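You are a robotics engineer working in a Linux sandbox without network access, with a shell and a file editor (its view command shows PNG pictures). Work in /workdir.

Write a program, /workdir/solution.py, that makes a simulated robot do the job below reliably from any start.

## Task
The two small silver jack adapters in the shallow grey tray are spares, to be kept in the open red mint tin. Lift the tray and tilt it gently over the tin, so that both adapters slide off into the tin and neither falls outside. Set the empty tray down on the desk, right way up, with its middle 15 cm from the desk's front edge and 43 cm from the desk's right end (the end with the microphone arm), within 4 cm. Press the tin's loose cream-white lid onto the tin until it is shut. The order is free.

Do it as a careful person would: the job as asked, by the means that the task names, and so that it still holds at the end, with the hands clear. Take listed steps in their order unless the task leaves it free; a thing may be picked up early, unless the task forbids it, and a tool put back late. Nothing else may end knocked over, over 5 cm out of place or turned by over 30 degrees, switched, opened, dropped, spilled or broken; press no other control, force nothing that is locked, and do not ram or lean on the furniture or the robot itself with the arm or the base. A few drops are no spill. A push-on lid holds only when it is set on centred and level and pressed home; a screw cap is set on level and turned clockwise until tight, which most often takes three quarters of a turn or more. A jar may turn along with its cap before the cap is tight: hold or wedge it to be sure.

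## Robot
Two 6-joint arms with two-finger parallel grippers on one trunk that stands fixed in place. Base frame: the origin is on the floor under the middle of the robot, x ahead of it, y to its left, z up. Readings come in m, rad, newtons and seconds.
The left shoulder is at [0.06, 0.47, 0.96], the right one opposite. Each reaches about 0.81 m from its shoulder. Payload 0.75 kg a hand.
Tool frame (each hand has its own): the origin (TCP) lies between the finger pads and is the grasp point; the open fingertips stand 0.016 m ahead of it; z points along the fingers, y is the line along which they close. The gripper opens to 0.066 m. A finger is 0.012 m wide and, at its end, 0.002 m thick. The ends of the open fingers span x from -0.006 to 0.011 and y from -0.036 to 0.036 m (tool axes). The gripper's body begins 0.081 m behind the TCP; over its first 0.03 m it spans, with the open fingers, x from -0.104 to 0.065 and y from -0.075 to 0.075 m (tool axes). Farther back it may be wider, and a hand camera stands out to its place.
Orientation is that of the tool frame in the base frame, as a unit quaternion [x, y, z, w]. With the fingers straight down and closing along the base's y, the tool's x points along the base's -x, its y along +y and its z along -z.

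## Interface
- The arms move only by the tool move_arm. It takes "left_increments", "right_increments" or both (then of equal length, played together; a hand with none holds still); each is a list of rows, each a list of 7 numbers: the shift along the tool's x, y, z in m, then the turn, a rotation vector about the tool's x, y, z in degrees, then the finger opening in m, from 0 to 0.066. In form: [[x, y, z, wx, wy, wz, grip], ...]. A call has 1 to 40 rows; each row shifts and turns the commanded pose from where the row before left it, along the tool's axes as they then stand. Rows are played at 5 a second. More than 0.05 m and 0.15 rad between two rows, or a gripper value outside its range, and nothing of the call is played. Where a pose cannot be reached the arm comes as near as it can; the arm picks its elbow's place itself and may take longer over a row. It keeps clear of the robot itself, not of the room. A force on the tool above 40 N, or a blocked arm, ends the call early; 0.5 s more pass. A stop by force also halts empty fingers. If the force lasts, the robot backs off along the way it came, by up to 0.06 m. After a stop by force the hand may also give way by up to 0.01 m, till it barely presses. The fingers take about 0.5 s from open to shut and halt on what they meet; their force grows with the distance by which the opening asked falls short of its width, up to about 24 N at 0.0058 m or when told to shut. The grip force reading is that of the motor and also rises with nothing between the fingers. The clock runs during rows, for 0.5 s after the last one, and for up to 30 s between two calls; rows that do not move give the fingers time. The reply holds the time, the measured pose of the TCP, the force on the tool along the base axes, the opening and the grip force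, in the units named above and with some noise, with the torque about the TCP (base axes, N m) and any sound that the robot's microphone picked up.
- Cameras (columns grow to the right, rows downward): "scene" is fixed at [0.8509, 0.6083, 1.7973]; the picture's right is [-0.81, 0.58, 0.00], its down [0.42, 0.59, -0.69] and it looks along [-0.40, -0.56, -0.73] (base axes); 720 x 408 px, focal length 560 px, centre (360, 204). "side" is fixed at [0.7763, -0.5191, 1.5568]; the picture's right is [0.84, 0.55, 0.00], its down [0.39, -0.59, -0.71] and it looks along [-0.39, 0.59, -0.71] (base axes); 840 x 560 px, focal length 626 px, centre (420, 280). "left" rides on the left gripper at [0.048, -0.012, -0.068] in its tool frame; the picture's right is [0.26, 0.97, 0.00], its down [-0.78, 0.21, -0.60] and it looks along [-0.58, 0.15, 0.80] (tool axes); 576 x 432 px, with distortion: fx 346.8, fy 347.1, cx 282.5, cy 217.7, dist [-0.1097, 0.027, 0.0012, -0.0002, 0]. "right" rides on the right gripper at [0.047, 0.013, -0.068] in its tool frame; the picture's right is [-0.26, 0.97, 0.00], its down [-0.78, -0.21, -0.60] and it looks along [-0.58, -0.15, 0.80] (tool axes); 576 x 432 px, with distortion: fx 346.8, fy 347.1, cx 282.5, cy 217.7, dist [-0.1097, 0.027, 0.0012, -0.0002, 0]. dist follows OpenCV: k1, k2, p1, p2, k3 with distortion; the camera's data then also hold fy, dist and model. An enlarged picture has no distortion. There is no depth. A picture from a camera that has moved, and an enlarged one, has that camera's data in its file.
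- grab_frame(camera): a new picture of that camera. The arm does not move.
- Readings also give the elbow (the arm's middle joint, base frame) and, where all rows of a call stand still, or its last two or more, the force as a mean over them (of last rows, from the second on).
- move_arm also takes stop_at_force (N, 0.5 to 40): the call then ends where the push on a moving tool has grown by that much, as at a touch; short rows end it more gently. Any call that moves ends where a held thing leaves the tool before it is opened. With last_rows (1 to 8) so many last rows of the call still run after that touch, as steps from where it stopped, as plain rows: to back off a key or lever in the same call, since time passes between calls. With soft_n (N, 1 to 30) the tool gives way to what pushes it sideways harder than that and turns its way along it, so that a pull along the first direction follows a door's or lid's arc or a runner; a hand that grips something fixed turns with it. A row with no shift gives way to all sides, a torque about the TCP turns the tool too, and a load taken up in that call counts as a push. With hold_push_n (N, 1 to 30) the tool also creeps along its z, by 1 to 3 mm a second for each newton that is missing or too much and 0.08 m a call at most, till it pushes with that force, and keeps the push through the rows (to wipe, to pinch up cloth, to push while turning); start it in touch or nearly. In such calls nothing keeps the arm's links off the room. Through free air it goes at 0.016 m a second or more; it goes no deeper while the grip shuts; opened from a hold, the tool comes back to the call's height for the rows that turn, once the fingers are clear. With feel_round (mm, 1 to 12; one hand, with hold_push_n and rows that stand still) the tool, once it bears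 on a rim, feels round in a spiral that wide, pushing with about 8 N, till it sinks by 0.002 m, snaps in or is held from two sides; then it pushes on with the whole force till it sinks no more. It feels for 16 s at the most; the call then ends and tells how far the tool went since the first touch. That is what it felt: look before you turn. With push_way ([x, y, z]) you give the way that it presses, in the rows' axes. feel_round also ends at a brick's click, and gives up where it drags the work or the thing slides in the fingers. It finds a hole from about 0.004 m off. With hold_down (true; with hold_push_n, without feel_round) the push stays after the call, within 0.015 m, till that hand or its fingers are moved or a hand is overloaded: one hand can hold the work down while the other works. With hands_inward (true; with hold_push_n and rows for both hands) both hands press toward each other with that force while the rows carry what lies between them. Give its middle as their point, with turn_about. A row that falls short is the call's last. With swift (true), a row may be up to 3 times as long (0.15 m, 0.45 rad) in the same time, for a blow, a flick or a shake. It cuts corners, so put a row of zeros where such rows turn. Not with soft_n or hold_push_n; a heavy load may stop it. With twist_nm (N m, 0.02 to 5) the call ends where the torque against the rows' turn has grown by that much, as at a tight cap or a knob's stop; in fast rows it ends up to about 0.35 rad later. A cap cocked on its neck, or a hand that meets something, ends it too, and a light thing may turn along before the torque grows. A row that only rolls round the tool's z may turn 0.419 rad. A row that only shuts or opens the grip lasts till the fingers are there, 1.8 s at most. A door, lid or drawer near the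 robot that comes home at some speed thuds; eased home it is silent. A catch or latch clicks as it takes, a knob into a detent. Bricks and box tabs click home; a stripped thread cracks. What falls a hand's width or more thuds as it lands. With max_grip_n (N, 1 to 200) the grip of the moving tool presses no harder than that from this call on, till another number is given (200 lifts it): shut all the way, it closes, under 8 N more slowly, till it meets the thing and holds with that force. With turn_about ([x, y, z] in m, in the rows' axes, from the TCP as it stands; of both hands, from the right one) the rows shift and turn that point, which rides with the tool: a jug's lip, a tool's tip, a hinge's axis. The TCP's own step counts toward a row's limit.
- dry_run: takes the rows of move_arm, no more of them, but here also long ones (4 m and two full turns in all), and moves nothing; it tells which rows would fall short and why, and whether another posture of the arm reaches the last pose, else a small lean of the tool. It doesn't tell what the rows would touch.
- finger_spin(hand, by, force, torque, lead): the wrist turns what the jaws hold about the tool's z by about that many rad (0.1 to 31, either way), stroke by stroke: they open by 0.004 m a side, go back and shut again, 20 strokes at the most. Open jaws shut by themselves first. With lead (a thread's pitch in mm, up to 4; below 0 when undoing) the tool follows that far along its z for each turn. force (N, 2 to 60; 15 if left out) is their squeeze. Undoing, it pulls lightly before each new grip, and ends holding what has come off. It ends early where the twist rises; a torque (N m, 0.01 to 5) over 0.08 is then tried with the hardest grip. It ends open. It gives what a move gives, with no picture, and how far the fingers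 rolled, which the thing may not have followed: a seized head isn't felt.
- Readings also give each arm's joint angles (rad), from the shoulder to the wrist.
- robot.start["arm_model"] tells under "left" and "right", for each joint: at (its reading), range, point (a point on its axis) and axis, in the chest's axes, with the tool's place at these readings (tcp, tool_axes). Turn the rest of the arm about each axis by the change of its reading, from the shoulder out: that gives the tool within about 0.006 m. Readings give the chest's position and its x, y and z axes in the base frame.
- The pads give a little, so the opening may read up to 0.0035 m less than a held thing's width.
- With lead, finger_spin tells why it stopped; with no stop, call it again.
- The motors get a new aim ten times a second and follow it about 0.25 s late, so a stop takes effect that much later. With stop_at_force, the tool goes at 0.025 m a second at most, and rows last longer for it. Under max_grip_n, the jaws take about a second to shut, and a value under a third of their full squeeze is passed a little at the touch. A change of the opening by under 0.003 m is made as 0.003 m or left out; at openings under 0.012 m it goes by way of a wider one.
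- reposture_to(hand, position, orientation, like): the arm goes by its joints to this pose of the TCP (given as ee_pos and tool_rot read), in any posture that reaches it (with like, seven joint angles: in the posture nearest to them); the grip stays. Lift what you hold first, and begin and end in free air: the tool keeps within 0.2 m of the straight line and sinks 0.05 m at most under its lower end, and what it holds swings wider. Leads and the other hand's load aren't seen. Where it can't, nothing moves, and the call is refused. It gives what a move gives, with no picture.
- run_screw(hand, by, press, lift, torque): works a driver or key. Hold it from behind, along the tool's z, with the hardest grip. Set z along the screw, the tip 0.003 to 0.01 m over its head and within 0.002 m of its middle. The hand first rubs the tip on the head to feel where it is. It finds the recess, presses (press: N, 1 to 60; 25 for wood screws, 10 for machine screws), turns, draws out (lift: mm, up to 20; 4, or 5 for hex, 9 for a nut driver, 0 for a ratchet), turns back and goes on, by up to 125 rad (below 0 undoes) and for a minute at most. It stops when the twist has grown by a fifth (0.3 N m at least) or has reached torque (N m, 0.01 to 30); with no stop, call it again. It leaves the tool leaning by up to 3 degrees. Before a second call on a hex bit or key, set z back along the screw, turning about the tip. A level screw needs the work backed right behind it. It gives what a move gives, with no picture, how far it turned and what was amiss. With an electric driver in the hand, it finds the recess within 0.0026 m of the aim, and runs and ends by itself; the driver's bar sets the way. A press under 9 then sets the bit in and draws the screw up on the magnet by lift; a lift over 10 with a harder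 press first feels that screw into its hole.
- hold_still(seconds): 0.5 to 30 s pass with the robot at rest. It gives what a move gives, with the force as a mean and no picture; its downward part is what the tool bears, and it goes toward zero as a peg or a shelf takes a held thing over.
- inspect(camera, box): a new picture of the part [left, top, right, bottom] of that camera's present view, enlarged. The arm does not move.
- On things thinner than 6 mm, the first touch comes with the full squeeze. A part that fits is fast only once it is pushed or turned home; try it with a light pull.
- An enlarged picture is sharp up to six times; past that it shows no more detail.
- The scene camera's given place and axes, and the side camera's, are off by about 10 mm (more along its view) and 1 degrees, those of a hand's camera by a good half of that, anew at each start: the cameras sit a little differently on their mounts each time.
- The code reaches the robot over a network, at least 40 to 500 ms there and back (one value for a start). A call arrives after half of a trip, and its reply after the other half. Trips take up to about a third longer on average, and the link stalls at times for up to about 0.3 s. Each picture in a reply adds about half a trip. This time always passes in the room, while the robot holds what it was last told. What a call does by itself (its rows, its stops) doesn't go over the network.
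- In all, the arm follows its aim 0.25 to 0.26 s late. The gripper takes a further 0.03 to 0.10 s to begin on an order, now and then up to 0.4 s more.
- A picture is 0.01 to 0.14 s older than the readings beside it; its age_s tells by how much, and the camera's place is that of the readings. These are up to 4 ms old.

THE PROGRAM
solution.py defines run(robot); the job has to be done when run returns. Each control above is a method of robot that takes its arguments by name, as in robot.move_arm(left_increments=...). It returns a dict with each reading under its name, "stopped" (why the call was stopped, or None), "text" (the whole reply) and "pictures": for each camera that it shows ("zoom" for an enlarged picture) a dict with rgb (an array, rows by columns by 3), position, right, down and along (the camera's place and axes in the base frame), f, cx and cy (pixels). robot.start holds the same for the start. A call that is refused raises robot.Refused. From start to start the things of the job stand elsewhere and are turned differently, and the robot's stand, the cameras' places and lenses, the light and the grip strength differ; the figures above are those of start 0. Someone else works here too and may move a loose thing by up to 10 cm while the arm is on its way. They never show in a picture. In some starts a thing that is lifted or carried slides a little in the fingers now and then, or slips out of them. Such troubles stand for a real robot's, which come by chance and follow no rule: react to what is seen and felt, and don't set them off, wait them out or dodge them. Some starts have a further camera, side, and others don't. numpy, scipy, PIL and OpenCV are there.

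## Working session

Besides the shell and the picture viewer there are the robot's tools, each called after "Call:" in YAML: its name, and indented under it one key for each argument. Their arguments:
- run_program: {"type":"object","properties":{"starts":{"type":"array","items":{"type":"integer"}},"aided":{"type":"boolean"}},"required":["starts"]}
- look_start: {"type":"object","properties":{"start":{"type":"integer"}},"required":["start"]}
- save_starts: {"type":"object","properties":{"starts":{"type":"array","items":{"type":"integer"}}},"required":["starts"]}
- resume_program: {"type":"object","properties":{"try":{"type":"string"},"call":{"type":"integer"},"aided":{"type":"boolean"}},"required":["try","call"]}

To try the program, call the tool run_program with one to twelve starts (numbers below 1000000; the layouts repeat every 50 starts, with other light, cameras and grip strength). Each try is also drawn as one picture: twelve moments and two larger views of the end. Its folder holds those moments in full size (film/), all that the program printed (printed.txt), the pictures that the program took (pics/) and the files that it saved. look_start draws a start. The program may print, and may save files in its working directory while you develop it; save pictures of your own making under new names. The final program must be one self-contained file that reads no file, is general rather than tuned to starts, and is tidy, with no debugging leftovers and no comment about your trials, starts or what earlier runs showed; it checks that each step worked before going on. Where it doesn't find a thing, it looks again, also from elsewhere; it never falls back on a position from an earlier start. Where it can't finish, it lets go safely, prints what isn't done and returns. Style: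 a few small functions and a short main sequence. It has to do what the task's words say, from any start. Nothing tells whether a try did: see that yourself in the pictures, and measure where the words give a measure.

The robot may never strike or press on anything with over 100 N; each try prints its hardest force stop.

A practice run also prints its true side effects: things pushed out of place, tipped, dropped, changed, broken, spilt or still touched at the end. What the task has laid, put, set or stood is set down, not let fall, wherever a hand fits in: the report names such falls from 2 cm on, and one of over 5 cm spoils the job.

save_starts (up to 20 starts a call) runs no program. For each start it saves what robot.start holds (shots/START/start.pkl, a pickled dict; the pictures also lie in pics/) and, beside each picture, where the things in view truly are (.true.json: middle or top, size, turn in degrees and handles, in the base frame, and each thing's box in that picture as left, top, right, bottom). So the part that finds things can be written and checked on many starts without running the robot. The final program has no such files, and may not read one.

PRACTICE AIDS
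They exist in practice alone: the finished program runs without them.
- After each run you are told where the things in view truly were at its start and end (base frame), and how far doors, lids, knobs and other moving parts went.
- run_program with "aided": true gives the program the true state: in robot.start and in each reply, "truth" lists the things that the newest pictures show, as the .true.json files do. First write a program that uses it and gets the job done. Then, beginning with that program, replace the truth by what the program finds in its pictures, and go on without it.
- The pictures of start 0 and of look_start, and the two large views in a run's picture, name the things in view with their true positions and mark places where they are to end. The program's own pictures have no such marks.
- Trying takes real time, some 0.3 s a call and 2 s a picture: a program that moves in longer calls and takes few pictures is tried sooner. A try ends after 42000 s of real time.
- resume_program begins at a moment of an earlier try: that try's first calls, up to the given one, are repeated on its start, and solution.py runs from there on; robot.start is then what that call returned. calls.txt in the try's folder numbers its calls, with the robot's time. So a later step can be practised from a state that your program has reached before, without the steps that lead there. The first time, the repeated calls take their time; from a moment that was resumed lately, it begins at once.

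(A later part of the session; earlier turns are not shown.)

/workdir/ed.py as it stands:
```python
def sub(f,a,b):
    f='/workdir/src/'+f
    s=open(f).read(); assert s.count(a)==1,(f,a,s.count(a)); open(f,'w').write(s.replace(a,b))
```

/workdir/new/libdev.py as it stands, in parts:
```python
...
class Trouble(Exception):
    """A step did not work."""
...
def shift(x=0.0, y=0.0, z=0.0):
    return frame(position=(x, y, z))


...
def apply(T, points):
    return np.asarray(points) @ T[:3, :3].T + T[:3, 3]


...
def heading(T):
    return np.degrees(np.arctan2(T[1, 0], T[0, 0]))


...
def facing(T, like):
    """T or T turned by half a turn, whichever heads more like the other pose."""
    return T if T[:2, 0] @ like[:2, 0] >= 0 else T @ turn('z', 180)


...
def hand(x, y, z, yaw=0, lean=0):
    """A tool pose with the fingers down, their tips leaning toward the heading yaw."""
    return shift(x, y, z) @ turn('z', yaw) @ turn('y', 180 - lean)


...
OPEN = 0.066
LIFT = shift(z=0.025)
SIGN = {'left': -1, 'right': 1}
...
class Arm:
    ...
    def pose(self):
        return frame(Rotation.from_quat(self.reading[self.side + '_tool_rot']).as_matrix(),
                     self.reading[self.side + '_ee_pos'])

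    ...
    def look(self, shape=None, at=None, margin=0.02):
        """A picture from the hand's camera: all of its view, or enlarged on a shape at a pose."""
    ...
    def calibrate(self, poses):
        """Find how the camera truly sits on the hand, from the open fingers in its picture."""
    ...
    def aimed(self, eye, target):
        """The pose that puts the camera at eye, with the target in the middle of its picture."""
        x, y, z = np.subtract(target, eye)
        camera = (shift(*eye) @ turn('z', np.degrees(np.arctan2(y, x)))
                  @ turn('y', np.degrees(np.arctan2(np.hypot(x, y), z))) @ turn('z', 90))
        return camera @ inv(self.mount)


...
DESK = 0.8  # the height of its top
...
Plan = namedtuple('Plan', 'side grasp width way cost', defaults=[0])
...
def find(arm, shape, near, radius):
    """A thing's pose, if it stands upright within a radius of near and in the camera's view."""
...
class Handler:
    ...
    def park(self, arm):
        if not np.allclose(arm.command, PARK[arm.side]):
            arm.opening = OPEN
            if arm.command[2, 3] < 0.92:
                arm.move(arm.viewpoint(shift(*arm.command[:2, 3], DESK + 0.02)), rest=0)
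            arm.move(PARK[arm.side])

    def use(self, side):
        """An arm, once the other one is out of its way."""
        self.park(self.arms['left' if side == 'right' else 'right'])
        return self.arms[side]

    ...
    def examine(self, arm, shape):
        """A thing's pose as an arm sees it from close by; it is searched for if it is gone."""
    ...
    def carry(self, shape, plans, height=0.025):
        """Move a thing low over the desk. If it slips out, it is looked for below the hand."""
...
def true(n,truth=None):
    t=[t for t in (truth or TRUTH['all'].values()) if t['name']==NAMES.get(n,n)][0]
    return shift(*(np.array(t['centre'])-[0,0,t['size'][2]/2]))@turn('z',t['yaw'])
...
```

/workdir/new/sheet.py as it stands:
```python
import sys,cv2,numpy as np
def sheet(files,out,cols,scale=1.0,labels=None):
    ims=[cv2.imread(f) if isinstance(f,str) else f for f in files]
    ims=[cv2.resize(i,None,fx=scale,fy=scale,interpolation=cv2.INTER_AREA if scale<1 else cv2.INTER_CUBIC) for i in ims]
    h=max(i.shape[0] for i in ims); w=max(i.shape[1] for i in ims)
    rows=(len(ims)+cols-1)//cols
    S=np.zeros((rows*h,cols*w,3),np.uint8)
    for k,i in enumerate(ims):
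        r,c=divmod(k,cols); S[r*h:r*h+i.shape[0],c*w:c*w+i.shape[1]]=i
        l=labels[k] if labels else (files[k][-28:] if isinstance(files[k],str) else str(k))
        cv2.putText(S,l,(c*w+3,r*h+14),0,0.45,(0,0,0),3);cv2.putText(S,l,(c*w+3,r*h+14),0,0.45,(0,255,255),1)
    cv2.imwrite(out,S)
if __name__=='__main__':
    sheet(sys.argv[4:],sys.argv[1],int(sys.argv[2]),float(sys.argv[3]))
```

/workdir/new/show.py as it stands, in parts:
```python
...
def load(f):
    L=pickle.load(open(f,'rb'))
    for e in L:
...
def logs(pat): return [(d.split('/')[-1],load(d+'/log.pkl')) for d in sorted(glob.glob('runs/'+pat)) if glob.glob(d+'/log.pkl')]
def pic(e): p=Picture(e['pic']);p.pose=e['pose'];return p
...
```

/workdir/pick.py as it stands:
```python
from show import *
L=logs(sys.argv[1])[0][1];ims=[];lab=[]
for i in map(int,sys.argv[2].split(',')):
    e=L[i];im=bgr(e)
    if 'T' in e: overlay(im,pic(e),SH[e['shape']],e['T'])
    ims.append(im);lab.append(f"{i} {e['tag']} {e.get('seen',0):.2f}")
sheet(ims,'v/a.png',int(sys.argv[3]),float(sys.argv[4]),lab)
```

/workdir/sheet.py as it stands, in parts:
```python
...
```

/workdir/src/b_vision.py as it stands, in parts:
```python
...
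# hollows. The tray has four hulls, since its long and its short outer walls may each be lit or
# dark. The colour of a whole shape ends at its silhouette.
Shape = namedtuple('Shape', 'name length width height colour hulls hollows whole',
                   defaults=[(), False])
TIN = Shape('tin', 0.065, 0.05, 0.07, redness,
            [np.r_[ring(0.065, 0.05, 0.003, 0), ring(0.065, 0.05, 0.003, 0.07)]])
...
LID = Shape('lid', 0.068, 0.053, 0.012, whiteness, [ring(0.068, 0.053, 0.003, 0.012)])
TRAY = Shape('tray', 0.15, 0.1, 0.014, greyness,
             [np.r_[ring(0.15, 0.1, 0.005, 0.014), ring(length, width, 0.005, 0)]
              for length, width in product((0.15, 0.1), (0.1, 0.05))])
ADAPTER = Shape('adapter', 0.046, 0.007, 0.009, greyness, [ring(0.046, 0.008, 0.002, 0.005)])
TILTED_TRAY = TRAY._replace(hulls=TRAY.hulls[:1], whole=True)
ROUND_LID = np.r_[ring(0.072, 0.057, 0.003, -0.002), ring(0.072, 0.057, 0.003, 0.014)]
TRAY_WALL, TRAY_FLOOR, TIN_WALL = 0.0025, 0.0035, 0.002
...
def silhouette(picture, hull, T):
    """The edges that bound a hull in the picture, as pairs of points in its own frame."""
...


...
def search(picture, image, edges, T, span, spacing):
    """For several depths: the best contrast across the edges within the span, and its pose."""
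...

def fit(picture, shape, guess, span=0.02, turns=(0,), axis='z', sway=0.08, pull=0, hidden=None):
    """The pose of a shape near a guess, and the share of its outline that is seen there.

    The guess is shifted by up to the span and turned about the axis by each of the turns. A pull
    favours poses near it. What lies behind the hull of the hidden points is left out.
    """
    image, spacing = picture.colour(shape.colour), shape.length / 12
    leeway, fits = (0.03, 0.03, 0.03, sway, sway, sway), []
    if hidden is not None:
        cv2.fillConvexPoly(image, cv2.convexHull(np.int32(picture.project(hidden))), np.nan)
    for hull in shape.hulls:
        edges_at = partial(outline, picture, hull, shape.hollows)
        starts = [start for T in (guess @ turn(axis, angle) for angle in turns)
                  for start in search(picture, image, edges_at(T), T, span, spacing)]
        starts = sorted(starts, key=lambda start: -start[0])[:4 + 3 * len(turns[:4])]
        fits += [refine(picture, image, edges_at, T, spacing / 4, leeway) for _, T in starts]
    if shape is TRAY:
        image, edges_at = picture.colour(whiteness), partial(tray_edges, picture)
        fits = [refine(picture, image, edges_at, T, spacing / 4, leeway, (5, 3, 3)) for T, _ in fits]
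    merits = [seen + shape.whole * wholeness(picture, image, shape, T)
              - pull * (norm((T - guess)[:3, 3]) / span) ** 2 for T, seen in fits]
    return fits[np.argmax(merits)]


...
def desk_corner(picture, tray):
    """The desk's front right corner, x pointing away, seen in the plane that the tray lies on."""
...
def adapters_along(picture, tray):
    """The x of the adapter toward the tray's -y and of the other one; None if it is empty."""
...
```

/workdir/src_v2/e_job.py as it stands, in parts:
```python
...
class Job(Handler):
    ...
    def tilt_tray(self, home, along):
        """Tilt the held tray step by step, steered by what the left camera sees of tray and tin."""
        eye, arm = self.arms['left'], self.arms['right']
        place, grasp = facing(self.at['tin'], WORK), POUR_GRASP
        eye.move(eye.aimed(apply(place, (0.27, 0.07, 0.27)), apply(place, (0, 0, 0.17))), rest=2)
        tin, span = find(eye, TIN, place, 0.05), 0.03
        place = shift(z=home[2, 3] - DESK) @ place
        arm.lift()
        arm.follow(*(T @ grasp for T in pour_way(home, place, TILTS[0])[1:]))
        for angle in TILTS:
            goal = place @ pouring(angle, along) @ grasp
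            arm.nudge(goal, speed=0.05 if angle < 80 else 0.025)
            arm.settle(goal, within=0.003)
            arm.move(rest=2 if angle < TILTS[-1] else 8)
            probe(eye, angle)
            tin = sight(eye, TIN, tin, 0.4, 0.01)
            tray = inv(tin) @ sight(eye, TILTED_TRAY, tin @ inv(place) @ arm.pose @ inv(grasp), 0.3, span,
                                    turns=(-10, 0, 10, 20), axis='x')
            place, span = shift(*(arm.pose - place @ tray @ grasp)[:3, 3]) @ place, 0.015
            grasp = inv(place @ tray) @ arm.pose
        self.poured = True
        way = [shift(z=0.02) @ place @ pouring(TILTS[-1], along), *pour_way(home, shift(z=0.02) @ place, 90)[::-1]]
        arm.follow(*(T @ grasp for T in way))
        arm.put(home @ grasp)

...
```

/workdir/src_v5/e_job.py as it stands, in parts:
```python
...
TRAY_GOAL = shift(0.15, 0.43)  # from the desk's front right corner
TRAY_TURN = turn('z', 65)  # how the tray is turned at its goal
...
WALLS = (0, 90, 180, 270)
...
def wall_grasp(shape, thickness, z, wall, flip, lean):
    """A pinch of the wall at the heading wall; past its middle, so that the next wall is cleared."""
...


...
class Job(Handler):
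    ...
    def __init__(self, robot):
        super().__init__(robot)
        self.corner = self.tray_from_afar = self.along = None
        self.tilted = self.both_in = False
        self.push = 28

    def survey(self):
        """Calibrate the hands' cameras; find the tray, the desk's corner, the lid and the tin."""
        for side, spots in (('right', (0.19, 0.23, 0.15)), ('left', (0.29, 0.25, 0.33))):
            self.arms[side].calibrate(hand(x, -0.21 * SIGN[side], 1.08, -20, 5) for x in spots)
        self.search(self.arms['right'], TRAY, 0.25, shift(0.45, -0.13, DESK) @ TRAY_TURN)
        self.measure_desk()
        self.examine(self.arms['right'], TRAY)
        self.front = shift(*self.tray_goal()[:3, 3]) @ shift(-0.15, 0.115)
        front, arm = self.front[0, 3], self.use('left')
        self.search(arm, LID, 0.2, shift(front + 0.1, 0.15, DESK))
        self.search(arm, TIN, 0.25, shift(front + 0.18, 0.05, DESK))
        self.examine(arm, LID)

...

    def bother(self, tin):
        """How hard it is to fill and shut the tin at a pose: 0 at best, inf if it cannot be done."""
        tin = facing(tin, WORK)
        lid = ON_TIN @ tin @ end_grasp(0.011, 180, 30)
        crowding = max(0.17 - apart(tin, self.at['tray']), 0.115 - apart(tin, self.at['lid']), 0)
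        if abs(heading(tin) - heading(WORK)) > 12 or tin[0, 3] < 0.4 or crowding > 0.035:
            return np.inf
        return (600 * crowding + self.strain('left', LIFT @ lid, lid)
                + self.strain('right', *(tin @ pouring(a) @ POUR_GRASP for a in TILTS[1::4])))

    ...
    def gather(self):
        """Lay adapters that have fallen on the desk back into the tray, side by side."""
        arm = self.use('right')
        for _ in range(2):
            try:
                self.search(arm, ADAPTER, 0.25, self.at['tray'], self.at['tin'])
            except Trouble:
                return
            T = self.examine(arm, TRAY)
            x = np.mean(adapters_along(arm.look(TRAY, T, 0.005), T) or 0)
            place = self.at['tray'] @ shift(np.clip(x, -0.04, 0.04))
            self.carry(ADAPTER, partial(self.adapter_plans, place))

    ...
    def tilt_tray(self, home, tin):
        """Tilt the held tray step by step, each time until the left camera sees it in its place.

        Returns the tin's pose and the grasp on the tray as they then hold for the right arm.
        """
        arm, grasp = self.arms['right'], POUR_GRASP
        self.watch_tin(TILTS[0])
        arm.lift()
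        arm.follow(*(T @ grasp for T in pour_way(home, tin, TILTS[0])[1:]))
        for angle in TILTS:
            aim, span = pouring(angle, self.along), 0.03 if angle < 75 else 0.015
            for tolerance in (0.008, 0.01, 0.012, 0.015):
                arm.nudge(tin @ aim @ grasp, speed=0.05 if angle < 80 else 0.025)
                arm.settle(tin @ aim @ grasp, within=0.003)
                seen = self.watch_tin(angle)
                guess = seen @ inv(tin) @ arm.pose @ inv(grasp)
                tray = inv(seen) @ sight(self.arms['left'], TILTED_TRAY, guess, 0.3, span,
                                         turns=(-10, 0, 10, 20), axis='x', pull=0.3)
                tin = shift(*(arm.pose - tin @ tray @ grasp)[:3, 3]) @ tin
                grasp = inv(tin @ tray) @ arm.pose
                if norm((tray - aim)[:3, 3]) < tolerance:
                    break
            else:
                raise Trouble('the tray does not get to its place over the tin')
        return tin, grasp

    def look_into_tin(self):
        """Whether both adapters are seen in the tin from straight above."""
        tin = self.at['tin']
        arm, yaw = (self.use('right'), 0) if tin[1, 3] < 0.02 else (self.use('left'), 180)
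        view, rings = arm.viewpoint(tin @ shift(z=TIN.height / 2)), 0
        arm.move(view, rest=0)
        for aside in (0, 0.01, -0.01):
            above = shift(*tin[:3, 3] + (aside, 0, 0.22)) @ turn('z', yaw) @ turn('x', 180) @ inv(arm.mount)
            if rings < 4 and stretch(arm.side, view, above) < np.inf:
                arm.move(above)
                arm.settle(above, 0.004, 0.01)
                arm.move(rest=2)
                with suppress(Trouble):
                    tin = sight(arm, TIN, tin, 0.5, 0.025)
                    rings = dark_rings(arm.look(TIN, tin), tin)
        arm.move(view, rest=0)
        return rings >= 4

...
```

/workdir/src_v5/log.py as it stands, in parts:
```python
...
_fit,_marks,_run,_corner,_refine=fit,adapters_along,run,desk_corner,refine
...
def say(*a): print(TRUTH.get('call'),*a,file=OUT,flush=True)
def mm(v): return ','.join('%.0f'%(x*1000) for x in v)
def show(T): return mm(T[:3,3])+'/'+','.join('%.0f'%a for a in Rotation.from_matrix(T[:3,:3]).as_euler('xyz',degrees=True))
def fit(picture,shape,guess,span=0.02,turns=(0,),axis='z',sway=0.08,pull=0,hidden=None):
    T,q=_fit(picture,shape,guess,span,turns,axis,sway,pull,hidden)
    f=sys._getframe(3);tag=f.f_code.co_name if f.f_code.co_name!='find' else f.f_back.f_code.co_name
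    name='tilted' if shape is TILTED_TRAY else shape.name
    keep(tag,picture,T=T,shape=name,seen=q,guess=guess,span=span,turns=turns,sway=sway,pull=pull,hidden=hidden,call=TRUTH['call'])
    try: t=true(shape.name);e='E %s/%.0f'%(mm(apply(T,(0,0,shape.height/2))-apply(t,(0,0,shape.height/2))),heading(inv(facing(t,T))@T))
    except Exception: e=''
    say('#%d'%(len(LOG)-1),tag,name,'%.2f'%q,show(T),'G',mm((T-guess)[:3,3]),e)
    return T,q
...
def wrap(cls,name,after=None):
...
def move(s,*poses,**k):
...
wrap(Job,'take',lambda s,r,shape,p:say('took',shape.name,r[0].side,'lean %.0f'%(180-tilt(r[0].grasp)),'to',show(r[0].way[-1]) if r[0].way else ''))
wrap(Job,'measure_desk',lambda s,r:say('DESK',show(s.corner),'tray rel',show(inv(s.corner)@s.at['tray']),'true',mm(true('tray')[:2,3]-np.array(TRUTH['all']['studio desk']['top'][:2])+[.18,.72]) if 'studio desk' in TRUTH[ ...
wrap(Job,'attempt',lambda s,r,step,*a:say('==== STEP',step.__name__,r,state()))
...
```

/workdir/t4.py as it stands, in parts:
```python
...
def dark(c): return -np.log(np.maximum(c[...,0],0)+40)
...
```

```bash
cd /workdir; cat > t72.py <<'E'
from show import *
R=pickle.load(open('v/t70.pkl','rb'))
for tag in ('examine','measure_desk','take','search'):
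  for w in (0,0.25,0.5,1):
    rs=[];bad=[]
    for n,i,t,cam,tt,g,F in R:
        if t!=tag: continue
        T,s,wh=max(F,key=lambda f:f[1]+w*f[2])
        if s<(0.15 if tag=='take' else 0.55): continue
        r=norm((T-cam)[:3,3])/norm((tt-cam)[:3,3]);rs.append(r)
        if abs(r-1.015)>(.1 if tag=='take' else .04): bad.append(f'{n[9:]}#{i}:{r:.2f}/{s:.2f}')
    print(tag,w,len(rs),'med %.3f'%np.median(rs),len(bad),bad[:9])
E
python3 t72.py
```

```text
examine 0 93 med 1.022 2 ['17#6:1.09/0.73', '4#16:1.11/0.73']
examine 0.25 93 med 1.046 19 ['1#6:1.10/0.68', '28#22:1.06/0.71', '3#6:1.06/0.66', '3#13:1.06/0.66', '3#25:1.06/0.68', '31#6:1.09/0.67', '11#6:1.09/0.72', '11#13:1.09/0.72', '16#6:1.06/0.69']
examine 0.5 81 med 1.047 17 ['28#22:1.06/0.71', '3#6:1.06/0.66', '3#13:1.06/0.66', '3#25:1.06/0.68', '11#6:1.09/0.72', '11#13:1.09/0.72', '16#6:1.06/0.69', '16#13:1.06/0.67', '16#35:1.06/0.59']
examine 1 79 med 1.047 13 ['15#48:1.07/0.59', '28#22:1.06/0.71', '3#6:1.06/0.66', '3#13:1.06/0.66', '3#25:1.08/0.60', '16#6:1.06/0.68', '16#13:1.06/0.67', '16#35:1.06/0.59', '4#21:1.07/0.64']
measure_desk 0 63 med 1.014 6 ['14#35:1.08/0.55', '14#36:1.10/0.57', '14#59:1.09/0.60', '14#89:1.09/0.56', '21#3:1.07/0.57', '21#5:1.20/0.57']
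measure_desk 0.25 62 med 1.035 6 ['14#35:1.08/0.55', '14#36:1.08/0.55', '14#59:1.09/0.60', '14#89:1.09/0.56', '21#5:1.20/0.57', '21#15:1.09/0.58']
measure_desk 0.5 62 med 1.035 5 ['14#35:1.08/0.55', '14#36:1.08/0.55', '14#59:1.09/0.60', '14#89:1.09/0.56', '21#5:1.20/0.57']
measure_desk 1 59 med 1.036 5 ['8#3:1.07/0.58', '8#10:1.07/0.59', '14#35:1.08/0.55', '14#36:1.08/0.55', '14#89:1.09/0.56']
take 0 79 med 1.034 7 ['15#14:1.12/0.43', '14#97:1.16/0.35', '4#17:1.31/0.24', '4#22:1.14/0.31', '4#27:1.16/0.29', '4#36:1.13/0.27', '4#41:1.16/0.29']
take 0.25 79 med 1.000 6 ['15#14:1.12/0.43', '14#97:1.16/0.35', '4#17:1.31/0.24', '4#22:1.14/0.31', '4#27:1.16/0.29', '4#41:1.16/0.29']
take 0.5 79 med 1.000 5 ['15#14:1.12/0.43', '4#17:1.31/0.24', '4#22:1.14/0.31', '4#27:1.16/0.29', '4#41:1.16/0.29']
take 1 79 med 1.000 4 ['15#14:1.12/0.43', '4#17:1.31/0.24', '4#22:1.14/0.31', '4#41:1.19/0.26']
search 0 15 med 1.011 0 []
search 0.25 15 med 1.012 1 ['15#2:1.07/0.74']
search 0.5 15 med 1.014 1 ['15#2:1.07/0.74']
search 1 15 med 1.013 0 []
```

```bash
cd /workdir; cat > t72.py <<'E'
from show import *
R=pickle.load(open('v/t70.pkl','rb'))
for tag in ('examine','measure_desk','take','search'):
  span=.015 if tag=='take' else .025
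  for w in (0,0.02,0.05,0.1,0.2):
    rs=[];bad=[]
    for n,i,t,cam,tt,g,F in R:
        if t!=tag: continue
        T,s,wh=max(F,key=lambda f:f[1]-w*(norm((f[0]-g)[:3,3])/span)**2)
        if s<(0.15 if tag=='take' else 0.55): continue
        r=norm((T-cam)[:3,3])/norm((tt-cam)[:3,3]);rs.append(r)
        if abs(r-1.015)>(.08 if tag=='take' else .04): bad.append(f'{n[9:]}#{i}:{r:.2f}/{s:.2f}')
    print(tag,w,len(rs),'med %.3f sd %.3f'%(np.median(rs),np.std(rs)),len(bad),bad[:9])
E
python3 t72.py; python3 pick.py 044_start4 17,22,27,36,41,51 3 0.8
```

```text
examine 0 93 med 1.022 sd 0.014 2 ['17#6:1.09/0.73', '4#16:1.11/0.73']
examine 0.02 93 med 1.022 sd 0.007 0 []
examine 0.05 93 med 1.022 sd 0.007 0 []
examine 0.1 93 med 1.022 sd 0.007 0 []
examine 0.2 93 med 1.023 sd 0.010 0 []
measure_desk 0 63 med 1.014 sd 0.031 6 ['14#35:1.08/0.55', '14#36:1.10/0.57', '14#59:1.09/0.60', '14#89:1.09/0.56', '21#3:1.07/0.57', '21#5:1.20/0.57']
measure_desk 0.02 58 med 1.013 sd 0.011 1 ['21#3:1.07/0.57']
measure_desk 0.05 58 med 1.013 sd 0.011 1 ['21#3:1.07/0.57']
measure_desk 0.1 58 med 1.014 sd 0.013 1 ['21#3:1.07/0.57']
measure_desk 0.2 52 med 1.013 sd 0.016 1 ['21#3:1.07/0.57']
take 0 79 med 1.034 sd 0.056 11 ['15#14:1.12/0.43', '15#23:1.11/0.48', '3#14:1.10/0.42', '10#26:1.11/0.52', '14#97:1.16/0.35', '4#17:1.31/0.24', '4#22:1.14/0.31', '4#27:1.16/0.29', '4#36:1.13/0.27']
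take 0.02 79 med 1.000 sd 0.044 4 ['10#26:1.11/0.52', '4#17:1.31/0.24', '4#22:1.14/0.31', '4#54:1.10/0.25']
take 0.05 79 med 1.000 sd 0.040 3 ['4#17:1.27/0.15', '4#22:1.14/0.31', '4#54:1.10/0.25']
take 0.1 79 med 1.000 sd 0.040 4 ['4#17:1.27/0.15', '4#27:1.12/0.23', '4#36:1.13/0.23', '4#54:1.10/0.25']
take 0.2 79 med 1.000 sd 0.039 3 ['4#17:1.27/0.15', '4#27:1.12/0.23', '4#36:1.13/0.23']
search 0 15 med 1.011 sd 0.009 0 []
search 0.02 15 med 1.011 sd 0.009 0 []
search 0.05 15 med 1.011 sd 0.009 0 []
search 0.1 15 med 1.011 sd 0.017 1 ['16#2:1.07/0.60']
search 0.2 15 med 1.012 sd 0.025 3 ['16#2:1.07/0.60', '21#2:1.07/0.60', '21#10:1.07/0.60']
```

View /workdir/v/a.png

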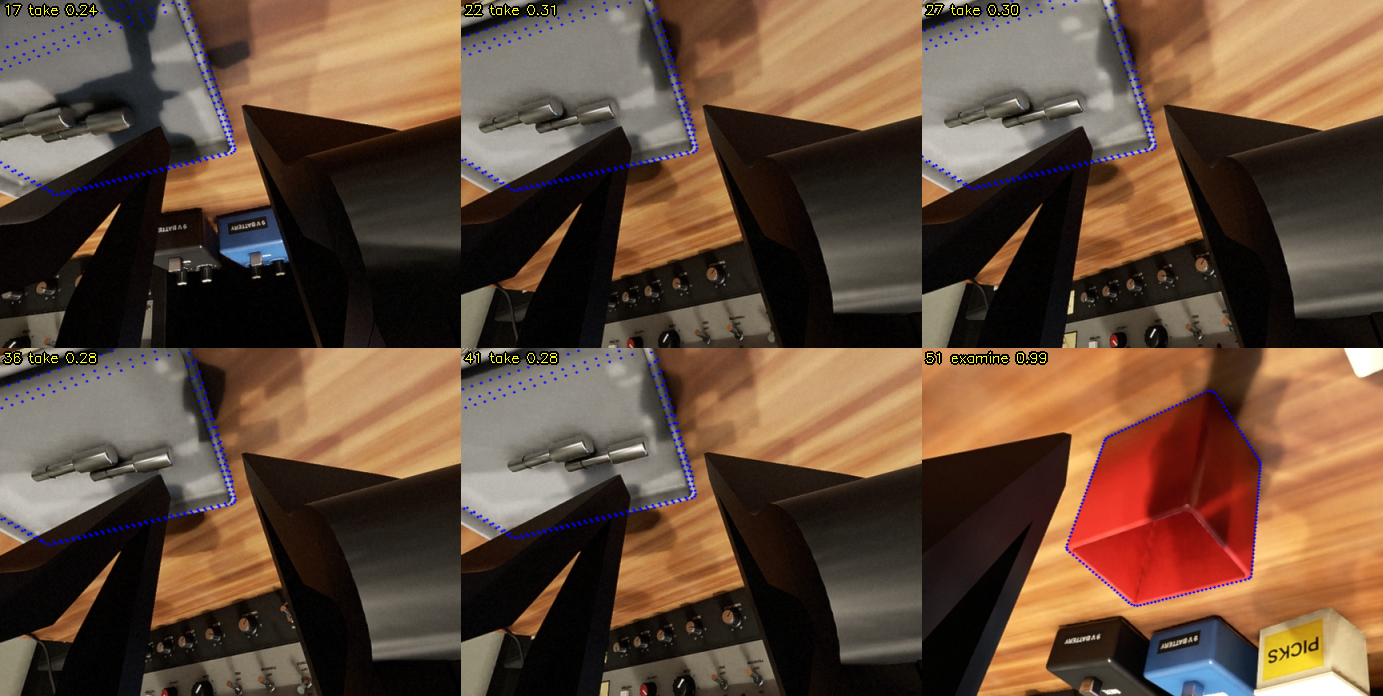

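```bash
cd /workdir; cat > e1.py <<'E'
from ed import sub
sub('b_vision.py','''# dark. The colour of a whole shape ends at its silhouette.
Shape = namedtuple('Shape', 'name length width height colour hulls hollows whole',
                   defaults=[(), False])''','''# dark. The colour of a whole shape ends at its silhouette. A pull favours poses near the guess.
Shape = namedtuple('Shape', 'name length width height colour hulls hollows whole pull',
                   defaults=[(), False, 0])''')
sub('b_vision.py','''product((0.15, 0.1), (0.1, 0.05))])''','''product((0.15, 0.1), (0.1, 0.05))], pull=0.04)''')
sub('b_vision.py','''hulls=TRAY.hulls[:1], whole=True)''','''hulls=TRAY.hulls[:1], whole=True, pull=0.3)''')
sub('b_vision.py','''sway=0.08, pull=0, hidden=None):''','''sway=0.08, hidden=None):''')
sub('b_vision.py','''by each of the turns. A pull
    favours poses near it. What lies behind the hull of the hidden points is left out.''','''by each of the turns.
    What lies behind the hull of the hidden points is left out.''')
sub('b_vision.py','''              - pull * (norm''','''              - shape.pull * (norm''')
sub('e_job.py',", axis='x', pull=0.3)",", axis='x')")
sub('log.py',"sway=0.08,pull=0,hidden=None):\n    T,q=_fit(picture,shape,guess,span,turns,axis,sway,pull,hidden)","sway=0.08,hidden=None):\n    T,q=_fit(picture,shape,guess,span,turns,axis,sway,hidden)")
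sub('log.py',"pull=pull,","")
s=open('src/log.py').read()
a=s.index("wrap(Job,'measure_desk'");b=s.index('\n',a)
s=s[:a]+"""def deskrel(): return mm(true('tray')[:2,3]-np.array(TRUTH['all']['studio desk']['top'][:2])+[.18,.72]) if 'studio desk' in TRUTH['all'] else ''
wrap(Job,'view_desk',lambda s,r,*a:say('DESK',a[1:],'tray rel',show(inv(r[1])@r[0]),'true',deskrel()))
wrap(Job,'examine_tray',lambda s,r:say('TRAY miss',s.goal is not None and show(inv(s.goal)@s.at['tray']),'true',deskrel()))"""+s[b:]
open('src/log.py','w').write(s)

s=open('src/e_job.py').read()
a=s.index("        self.corner = self.tray_from_afar");b=s.index("    def bother")
s=s[:a]+'''        self.goal = self.along = None
        self.tilted = self.both_in = False
        self.push = 28

    def survey(self):
        """Calibrate the hands' cameras; find the tray and its goal, the lid and the tin."""
        for side, spots in (('right', (0.19, 0.23, 0.15)), ('left', (0.29, 0.25, 0.33))):
            self.arms[side].calibrate(hand(x, -0.21 * SIGN[side], 1.08, -20, 5) for x in spots)
        self.search(self.arms['right'], TRAY, 0.25, shift(0.45, -0.13, DESK) @ TRAY_TURN)
        self.goal = self.measure_desk()
        self.front = shift(*self.goal[:3, 3]) @ shift(-0.15, 0.115)
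        front, arm = self.front[0, 3], self.use('left')
        self.search(arm, LID, 0.2, shift(front + 0.1, 0.15, DESK))
        self.search(arm, TIN, 0.25, shift(front + 0.18, 0.05, DESK))
        self.examine(arm, LID)

    def view_desk(self, corner, pitch, aside):
        """The tray and the desk's corner in one view, with the front edge at a pitch above its axis."""
        arm, x, y, height = self.use('right'), 0.1, corner[1, 3] + aside, 0.44
        ahead = height * np.tan(np.arctan2(corner[0, 3] - x, height) + np.radians(pitch))
        self.park(arm)
        arm.opening = 0
        arm.move(arm.aimed((x, y, DESK + height), (x + ahead, y, DESK)), rest=3)
        tray, picture = find(arm, TRAY, self.at['tray'], 0.14), arm.look()
        if not 0.98 < (inv(tray) @ picture.pose)[2, 3] / (picture.pose[2, 3] - DESK) < 1.04:
            raise Trouble('the tray is not seen at the height of the desk')
        return tray, desk_corner(picture, tray)

    def measure_desk(self):
        """The tray's goal, from two views of the desk that agree and a close one between them."""
        corner, last = shift(-0.16, -0.54) @ self.at['tray'], np.inf
        for pitch, aside in ((27, 0.29), (27, 0.28), (30, 0.24), (24, 0.34), (33, 0.32), (21, 0.22)):
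            with suppress(Trouble):
                tray, corner = self.view_desk(corner, pitch, aside)
                way = (TRAY_GOAL - inv(corner) @ tray)[:2, 3]
                if norm(way - last) < 0.012:
                    return shift(*self.at['tray'][:2, 3] + way, DESK) @ TRAY_TURN
                self.examine_tray()
                last = way
        raise Trouble('the tray and the edges of the desk are not seen together')

    def examine_tray(self):
        """See from close by where the tray stands and what lies in it."""
        arm = self.use('right')
        T = facing(self.examine(arm, TRAY), TRAY_TURN)
        self.at['tray'] = facing(self.at['tray'], T)
        self.along = adapters_along(arm.look(TRAY, T, 0.005), T)

    def tray_plans(self):
        """The short walls are best to hold, since the adapters cannot roll against them."""
        for lean, wall, flip in product((20, 35, 50), WALLS, (90, -90)):
            grasp = wall_grasp(TRAY, TRAY_WALL, TRAY_FLOOR + 0.012, wall, flip, lean)
            yield Plan('right', grasp, TRAY_WALL, [LIFT @ LIFT @ self.goal, self.goal], lean + wall % 180)

    def place_tray(self):
        """Shift the tray until it is seen at its goal."""
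        for _ in range(4):
            self.examine_tray()
            miss = inv(self.goal) @ self.at['tray']
            if norm(miss[:2, 3]) < 0.022 and (self.emptied or abs(heading(miss)) < 12):
                return
            self.carry(TRAY, self.tray_plans, 0.01)
        raise Trouble('the tray does not get to its goal')

'''+s[b:]
open('src/e_job.py','w').write(s)
sub('e_job.py','''            T = self.examine(arm, TRAY)
            x = np.mean(adapters_along(arm.look(TRAY, T, 0.005), T) or 0)
            place = self.at['tray'] @ shift(np.clip(x, -0.04, 0.04))
''','''            self.examine_tray()
            place = self.at['tray'] @ shift(np.clip(np.mean(self.along or 0), -0.04, 0.04))
''')
sub('e_job.py','''            self.measure_desk()
            self.both_in''','''            self.examine_tray()
            self.both_in''')
sub('e_job.py','''        arm.move(view, rest=0)
        for aside in (0, 0.01, -0.01):''','''        arm.opening = OPEN
        arm.move(view, rest=0)
        for aside in (0, 0.01, -0.01):''')
E
python3 e1.py; ./mk.sh log; cat > t73.py <<'E'
from show import *
# adapters_along at close range, against the truth
ims=[];lab=[]
for n,L in logs('0[34][0-9]*'):
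    if int(n[:3])<37 or 40<=int(n[:3])<44: continue
    out=[]
    for i,e in enumerate(L):
        if e.get('shape')=='tray' and e['tag']=='examine' and e['seen']>.55 and e['last']:
            p=pic(e);T=facing(e['T'],TRAY_TURN);tt=facing(true('tray',list(e['truth'].values())),TRAY_TURN)
            ad=sorted([apply(inv(tt),t['centre']) for t in e['last'] if t['name']=='jack adapter'],key=lambda a:a[1]);ad=[a for a in ad if abs(a[0])<.08 and abs(a[1])<.05]
            m=adapters_along(p,T)
            out.append(('-' if m is None else ','.join('%.0f'%(x*1000) for x in m))+'/'+','.join('%.0f'%(a[0]*1000) for a in ad))
    print(n,' '.join(out))
E
python3 t73.py
```

```text
037_start0 
037_start18 
037_start20 
037_start25 
037_start38 
037_start39 
039_start1 6,-11/9,-16 7,-11/9,-16 3,-18/4,-22
039_start15 8,-11/9,-16 8,-12/9,-16 1,-20/2,-22 -/
039_start28 8,-11/9,-16 8,-11/9,-16 6,-16/8,-19
039_start3 8,-12/9,-16 8,-12/9,-16 13,-7/14,-11
039_start31 4,-17/9,-16 3,-17/9,-16 11,-3/17,-7
039_start8 8,-11/9,-16 8,-11/9,-16 17,-4/18,-7
044_start10 8,-11/9,-16 8,-11/9,-16 12,-10/15,-11
044_start11 -1,-14/9,-16 0,-13/9,-16 11,-5/14,-9
044_start14 7,-11/9,-16 7,-11/9,-16 15,-4/16,-8 20,0/21,-2 28,7/27,4 35,15/37,13 35,22/40,19 38,24/43,22 41,32/46,29 41,36/46,35 40,33/46,30 40,37/43,35
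044_start16 9,-7/9,-16 8,-12/9,-16 15,-3/17,-8 21,1/23,-3
044_start17 15,-7/9,-16 9,-12/9,-16 13,-7/14,-11
044_start19 9,-12/9,-16 9,-12/9,-16 14,-5/16,-9
044_start21 8,-12/9,-16 9,-8/9,-16 14,-6/15,-9 20,1/21,-4 21,3/22,0 29,11/28,8 34,17/34,14 35,24/39,21 38,28/45,27 37,34/41,30 34,37/34,34 34,34/31,34 36,38/37,40 36,39/37,37 40,43/44,43 37,38/43,35 38,42/42,40 41,44/49,43 38,40/41,36 37,39/49,35 37,39/49,35 35,38/36,39 38,41/41,43 40,43/45,47 33,37/36,35 39,42/43,43 40,44/47,46 34,35/39,31 37,41/44,38 38,43/43,42 41,45/47,49 40,44/47,47 40,45/48,48 40,45/48,47 40,45/48,47 40,44/47,47 41,44/45,46 40,43/45,45 40,44/44,45
044_start4 8,-11/9,-16 15,-5/9,-16 16,-9/16,-11 20,-2/21,-7 27,3/27,-1 34,11/34,8 34,12/36,9
```

```bash
cd /workdir; for r in 044_start4 044_start17 044_start11; do echo == $r; grep -nE "LIDON|press|red_un|STOP|TROUBLE|STEP|took lid|touch left" runs/$r/trace.txt | sed -n '/took lid/,$p' | cut -d: -f2- | cut -c1-130; done
```

```text
== 044_start4
462 took lid left lean 30 to 435,-37,895/0,0,82
496 touch left 0,-1,4 6
500 LIDON -11,-2,70/0,0,5
508 touch left 1,-1,-0 9
517 press 28 None
531 took lid left lean 30 to 
543 touch left 0,-2,0 5
546 red_unchanged 0.42
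556 took lid right lean 20 to 
572 red_unchanged 0.30
582 took lid left lean 40 to 443,-45,895/0,0,-91
590 set_lid TROUBLE the tin is not seen where it should be
601 touch left 1,-1,2 4
615 took lid right lean 10 to 
633 red_unchanged 0.62
647 took lid left lean 40 to 439,-46,895/0,0,-94
682 touch left 0,-1,3 3
686 LIDON -9,-2,70/0,0,2
695 touch left 1,-1,3 2
704 STOP left elbow 61 stopped in row 1 (left hand): the force on the tool passed its limit at 40 N (th
704 move TROUBLE the left arm has stopped in row 1 (left hand): the force on the tool passed its limit at 40 N (the readings are f
704 press 36 stopped in row 1 (left hand): the force on the tool passed its limit at 40 N (the readings are from after the stop); 
721 took lid right lean 20 to 
741 red_unchanged 0.37
752 took lid right lean 20 to 
769 red_unchanged 0.27
779 took lid left lean 40 to 446,-40,895/0,0,-92
823 touch left 1,-1,4 5
827 LIDON -7,3,70/0,0,2
837 touch left 0,-1,1 2
846 STOP left elbow 59 stopped in row 1 (left hand): the force on the tool passed its limit at 40 N (th
846 move TROUBLE the left arm has stopped in row 1 (left hand): the force on the tool passed its limit at 40 N (the readings are f
846 press 36 stopped in row 1 (left hand): the force on the tool passed its limit at 40 N (the readings are from after the stop); 
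861 took lid right lean 20 to 
880 red_unchanged 0.52
894 took lid right lean 20 to 
912 red_unchanged 0.58
927 took lid left lean 40 to 451,-38,895/0,0,-90
965 touch left 0,-3,0 10
969 LIDON 3,0,70/0,0,-0
979 touch left 1,-2,4 4
989 STOP left elbow 58 stopped in row 1 (left hand): the force on the tool passed its limit at 40 N (th
989 move TROUBLE the left arm has stopped in row 1 (left hand): the force on the tool passed its limit at 40 N (the readings are f
989 press 36 stopped in row 1 (left hand): the force on the tool passed its limit at 40 N (the readings are from after the stop); 
1004 took lid right lean 20 to 
1022 red_unchanged 0.90
1022 ==== STEP shut_tin True [('tin', '456,-21,800', 87), ('lid', '456,-18,870', -93)]
1035 took lid left lean 40 to 520,22,870/0,0,-57
1045 touch left 1,1,4 2
1051 ==== STEP return_tin True [('tin', '528,29,800', 125), ('lid', '527,31,870', -54)]
== 044_start17
271 took lid left lean 30 to 443,-24,895/0,0,-96
289 touch left -0,-2,0 8
293 LIDON 3,0,70/0,0,0
303 touch left -0,-0,6 4
310 press 28 None
319 took lid left lean 30 to 
332 touch left 0,-2,4 10
335 red_unchanged 0.37
346 took lid left lean 30 to 
359 touch left 1,-1,-2 4
362 red_unchanged 0.89
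362 ==== STEP shut_tin True [('tin', '435,-15,800', 82), ('lid', '435,-15,870', -97)]
373 took lid left lean 40 to 566,71,870/0,0,-75
385 touch left 1,-1,1 5
392 ==== STEP return_tin True [('tin', '569,75,800', 102), ('lid', '569,75,870', -78)]
== 044_start11
286 took lid left lean 20 to 435,-11,895/0,0,90
314 touch left 1,-2,2 4
318 LIDON 0,0,71/0,0,-1
328 touch left -0,-1,2 3
336 STOP left elbow 68 stopped in row 1 (left hand): the force on the tool passed its limit at 40 N (th
336 move TROUBLE the left arm has stopped in row 1 (left hand): the force on the tool passed its limit at 40 N (the readings are f
336 press 28 stopped in row 1 (left hand): the force on the tool passed its limit at 40 N (the readings are from after the stop); 
347 took lid left lean 30 to 
361 touch left 1,-1,-3 4
364 red_unchanged 0.98
364 ==== STEP shut_tin True [('tin', '432,-17,800', 95), ('lid', '432,-17,870', -85)]
379 took lid right lean 20 to 356,58,870/0,0,65
397 ==== STEP return_tin True [('tin', '353,48,800', 65), ('lid', '353,48,870', -116)]
```

```bash
cd /workdir; awk '$1>=440 && $1<=502' runs/044_start4/trace.txt | cut -c1-120; echo; awk '$1>=645 && $1<=688' runs/044_start4/trace.txt | cut -c1-120;  echo; awk '$1>=925 && $1<=970' runs/044_start4/trace.txt | cut -c1-120
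```

```text
442 #97 look_into_tin tin 0.71 431,-29,786/-0,-4,-91 G -4,7,-14 E -0,-6,-14/1
443 #98 rings 7
448 #99 examine lid 0.97 399,85,800/-4,-2,84 G -0,3,-0 E -1,-15,-0/-6
450 #100 take lid 0.89 400,93,792/-4,-0,84 G 1,8,-8 E -0,-7,-8/-6
461 touch left 2,-2,-6 6
462 grip left 0.0524
462 took lid left lean 30 to 435,-37,895/0,0,82
465 #101 set_lid lid 0.83 400,92,817/-4,-0,80 G -1,0,-1 E -6,-6,-7/-7
469 #102 set_lid lid 0.65 436,-30,890/-1,-2,84 G -0,-3,-1 E -5,-11,-7/-5
470 #103 set_lid tin 0.33 434,-30,792/-5,0,82 G -0,7,-2 E 1,-8,-8/-6
473 #104 set_lid lid 0.72 428,-30,876/-4,0,82 G 1,-0,0 E -5,-11,-8/-6
474 #105 set_lid tin 0.30 434,-30,791/-4,-4,82 G -1,0,-1 E 0,-10,-9/-6
477 #106 set_lid lid 0.62 427,-27,877/-3,-2,79 G -0,7,1 E -5,-4,-6/-9
478 #107 set_lid tin 0.27 434,-30,791/-5,-2,83 G 1,-0,-0 E 0,-9,-9/-5
482 #108 set_lid lid 0.63 426,-25,878/-4,-1,82 G -2,7,2 E -7,2,-3/-9
483 #109 set_lid tin 0.16 437,-33,788/-5,-2,84 G 2,-3,-3 E 3,-12,-12/-4
487 #110 set_lid lid 0.66 431,-34,874/-4,-2,84 G 0,0,0 E -7,2,-3/-9
488 #111 set_lid tin 0.28 435,-29,793/-5,-2,83 G -2,4,5 E 1,-8,-7/-5
496 touch left 0,-1,4 6
500 LIDON -11,-2,70/0,0,5

647 grip left 0.0525
647 took lid left lean 40 to 439,-46,895/0,0,-94
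650 #125 set_lid lid 0.77 432,-42,887/5,1,-102 G -1,-0,-1 E -6,-7,-7/-6
654 #126 set_lid lid 0.80 437,-33,884/-1,-0,-95 G -0,1,-0 E -7,-7,-7/-7
655 #127 set_lid tin 0.29 440,-30,791/5,1,-99 G 1,15,0 E 1,-9,-9/-5
658 #128 set_lid lid 0.73 432,-29,877/5,1,-100 G 0,0,0 E -6,-6,-7/-7
659 #129 set_lid tin 0.27 439,-30,793/5,3,-99 G -1,0,2 E -0,-10,-7/-5
663 #130 set_lid lid 0.72 431,-33,878/5,3,-100 G -0,0,-0 E -6,-6,-7/-8
664 #131 set_lid tin 0.29 440,-28,791/4,5,-99 G 1,2,-2 E 1,-9,-9/-5
668 #132 set_lid lid 0.77 434,-35,881/5,5,-98 G -0,-1,-0 E -6,-7,-6/-7
669 #133 set_lid tin 0.26 441,-31,791/5,1,-101 G 1,-3,0 E 1,-10,-9/-7
674 #134 set_lid lid 0.76 432,-31,878/5,1,-102 G -0,0,0 E -6,-6,-7/-8
675 #135 set_lid tin 0.29 439,-28,791/4,5,-99 G -2,3,-1 E -0,-9,-10/-5
682 touch left 0,-1,3 3
686 LIDON -9,-2,70/0,0,2

927 grip left 0.0519
927 took lid left lean 40 to 451,-38,895/0,0,-90
930 #160 set_lid lid 0.68 446,-37,889/4,-0,-95 G -0,-2,1 E -7,-8,-7/-5
934 #161 set_lid lid 0.68 452,-24,883/-0,0,-89 G -0,1,0 E -6,-8,-7/-4
935 #162 set_lid tin 0.16 457,-29,792/6,2,-90 G 7,9,1 E 3,-11,-9/4
940 #163 set_lid lid 0.65 448,-31,876/5,2,-91 G 0,1,-0 E -6,-7,-6/-6
941 #164 set_lid tin 0.25 452,-24,799/6,1,-95 G -6,5,7 E -3,-5,-1/-1
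945 #165 set_lid lid 0.69 441,-27,883/6,1,-95 G -0,-4,-0 E -6,-11,-7/-6
946 #166 set_lid tin 0.32 453,-28,793/5,3,-99 G 2,-4,-6 E -1,-10,-7/-5
950 #167 set_lid lid 0.71 445,-35,878/5,3,-98 G -0,-4,-0 E -8,-14,-8/-4
951 #168 set_lid tin 0.37 453,-27,791/4,4,-100 G 0,1,-2 E -1,-10,-9/-6
956 #169 set_lid lid 0.70 446,-32,874/4,4,-99 G -0,-1,-0 E -8,-14,-8/-4
957 #170 set_lid tin 0.27 452,-26,791/5,3,-99 G -1,1,0 E -2,-9,-9/-5
965 touch left 0,-3,0 10
965 SOUND heard: snap
969 LIDON 3,0,70/0,0,-0
```

```bash
cd /workdir; python3 pick.py 044_start4 100,101,104,105,110,111,125,134,135,169,170 4 0.8; awk '$1>=462 && $1<=500' runs/044_start4/moves.txt | cut -c1-200
```

```text
462 l set_fingers<grip<g pose 403.4,117.6,815.0 cmd-pose -2,3,-9 F [1, 1, 6] q [36, 30, 0, 102, 44, 36, -94] lag [-0.1, 0.9, 0.1, 1.0, -0.1, -0.7] w 0.0524
463 l nudge<settle<lift pose 401.5,118.5,838.5 cmd-pose 5,-3,16 F [-3, 2, -8] q [36, 27, 0, 102, 41, 38, -90] lag [-0.1, -1.6, -0.8, 1.3, 0.3, -1.1] w 0.0524
464 l lift<set_lid<g pose 401.6,118.3,839.0 cmd-pose 5,-3,16 F [-2, 1, -10] q [36, 27, 0, 102, 41, 38, -90] lag [-0.0, -1.5, -0.9, 1.3, 0.5, -0.9] w 0.0524
466 l nudge<follow<set_lid pose 403.0,113.9,913.2 cmd-pose 1,-3,15 F [-1, 1, -10] q [36, 20, 0, 97, 33, 49, -75] lag [-0.5, -1.3, -1.0, 1.2, 0.5, -1.2] w 0.0524
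467 l nudge<follow<set_lid pose 438.0,-0.2,912.5 cmd-pose -1,-3,-3 F [-18, 17, -3] q [44, 40, 0, 62, 25, 59, -59] lag [-0.3, 0.7, -0.9, 0.3, 0.3, -0.1] w 0.0524
468 l set_lid<g<shut_tin pose 438.6,-1.1,912.9 cmd-pose -1,-2,-3 F [-17, 17, -2] q [44, 40, 0, 62, 25, 59, -59] lag [-0.3, 0.5, -0.5, 0.3, 0.2, -0.2] w 0.0524
471 l nudge<settle<set_lid pose 428.9,0.3,898.3 cmd-pose -1,-1,17 F [18, -18, -1] q [45, 38, 0, 70, 28, 51, -65] lag [-0.3, -2.0, 0.6, 0.2, -0.4, -0.2] w 0.0524
472 l set_lid<g<shut_tin pose 428.9,0.4,898.3 cmd-pose -1,-2,17 F [18, -17, -1] q [45, 38, 0, 71, 28, 51, -65] lag [-0.3, -1.9, 0.4, 0.3, -0.2, -0.3] w 0.0524
475 l nudge<settle<set_lid pose 427.7,-5.0,899.9 cmd-pose -1,-2,-3 F [-17, 18, -3] q [46, 39, 0, 66, 23, 54, -60] lag [-0.2, 0.8, -1.1, 0.3, 0.8, -0.2] w 0.0524
476 l set_lid<g<shut_tin pose 427.9,-5.1,899.9 cmd-pose -1,-2,-3 F [-15, 17, -2] q [46, 39, 0, 66, 23, 55, -60] lag [-0.2, 0.8, -1.0, 0.4, 0.7, -0.3] w 0.0524
479 l nudge<settle<set_lid pose 425.2,-11.1,900.0 cmd-pose 0,0,15 F [18, -20, -1] q [48, 39, 0, 67, 20, 51, -55] lag [-0.1, -2.0, 0.9, 0.5, -0.7, -0.3] w 0.0524
480 l nudge<settle<set_lid pose 426.6,-9.8,898.7 cmd-pose 2,2,16 F [18, -20, -2] q [48, 38, 0, 68, 19, 51, -55] lag [0.1, -2.1, 1.0, 0.4, -0.8, -0.3] w 0.0524
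481 l set_lid<g<shut_tin pose 426.7,-9.6,898.8 cmd-pose 2,2,16 F [14, -15, -2] q [48, 38, 0, 68, 19, 51, -55] lag [0.1, -2.1, 1.0, 0.3, -0.7, -0.2] w 0.0524
484 l nudge<settle<set_lid pose 431.3,-18.7,893.5 cmd-pose -1,-1,-3 F [-16, 20, -2] q [49, 41, 0, 64, 17, 51, -50] lag [-0.2, 0.5, -0.5, 0.2, 0.3, -0.1] w 0.0524
485 l nudge<settle<set_lid pose 431.2,-19.5,894.3 cmd-pose -2,-1,-3 F [-16, 19, -1] q [49, 41, 0, 64, 17, 52, -50] lag [-0.2, 0.3, -0.2, 0.0, 0.0, 0.1] w 0.0524
486 l set_lid<g<shut_tin pose 431.2,-19.7,894.4 cmd-pose -2,-1,-3 F [-15, 18, -2] q [49, 41, 0, 64, 17, 52, -50] lag [-0.2, 0.3, -0.1, 0.0, -0.0, 0.1] w 0.0524
489 l nudge<settle<set_lid pose 427.1,-17.6,898.8 cmd-pose -1,-0,17 F [19, -20, 0] q [49, 39, 0, 66, 17, 51, -51] lag [-0.0, -1.9, 0.6, -0.1, -0.2, 0.4] w 0.0524
490 l nudge<settle<set_lid pose 427.1,-16.6,898.7 cmd-pose 1,1,17 F [14, -17, -1] q [49, 39, 0, 66, 17, 51, -51] lag [0.1, -2.0, 0.6, 0.2, -0.2, 0.1] w 0.0524
491 l nudge<sink<touch_down pose 427.9,-15.6,893.3 cmd-pose -0,3,-8 F [5, -4, 6] q [49, 39, 0, 67, 17, 50, -52] lag [0.1, 0.4, 0.5, 0.2, -0.1, -0.1] w 0.0524
492 l nudge<sink<touch_down pose 428.3,-15.5,889.8 cmd-pose -1,2,-9 F [2, -2, 6] q [49, 40, 0, 67, 17, 50, -52] lag [0.1, 0.6, 0.4, -0.2, -0.1, 0.1] w 0.0524
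493 l nudge<sink<touch_down pose 427.8,-16.6,889.3 cmd-pose -1,2,-12 F [3, -1, 9] q [49, 40, 0, 67, 18, 49, -52] lag [0.1, 0.9, 0.5, -0.1, -0.3, 0.4] w 0.0524
494 l nudge<sink<touch_down pose 428.0,-17.7,888.4 cmd-pose -1,4,-15 F [2, -2, 10] q [49, 40, 0, 67, 18, 49, -52] lag [0.1, 1.0, 0.6, 0.3, -0.2, 0.4] w 0.0524
495 l nudge<sink<touch_down pose 428.3,-17.0,887.1 cmd-pose -2,5,-18 F [7, -7, 13] q [48, 40, 0, 67, 18, 49, -52] lag [0.0, 1.2, 0.7, 0.6, -0.0, 0.2] w 0.0522
496 l touch_down<g<put pose 427.9,-16.9,887.0 cmd-pose -1,3,-12 F [-6, 6, 6] q [48, 40, 0, 67, 18, 49, -53] lag [-0.1, 0.8, 0.5, 0.7, -0.2, -0.3] w 0.0522
497 l set_fingers<put<set_lid pose 428.7,-15.5,883.1 cmd-pose -2,2,-8 F [4, -4, 6] q [48, 40, 0, 67, 18, 49, -52] lag [-0.1, 0.5, 0.3, 0.2, -0.0, -0.2] w 0.0659
498 l nudge<settle<put pose 427.4,-15.8,913.2 cmd-pose 2,-3,24 F [-2, 2, -9] q [48, 38, 0, 65, 17, 52, -51] lag [-0.0, -1.6, -1.2, 0.2, 0.9, -0.2] w 0.0659
499 l put<set_lid<g pose 425.8,-9.4,922.3 cmd-pose 0,2,17 F [15, -19, -2] q [48, 37, 0, 65, 17, 55, -51] lag [0.1, -1.8, 0.0, 0.3, 0.6, -0.3] w 0.0659
```

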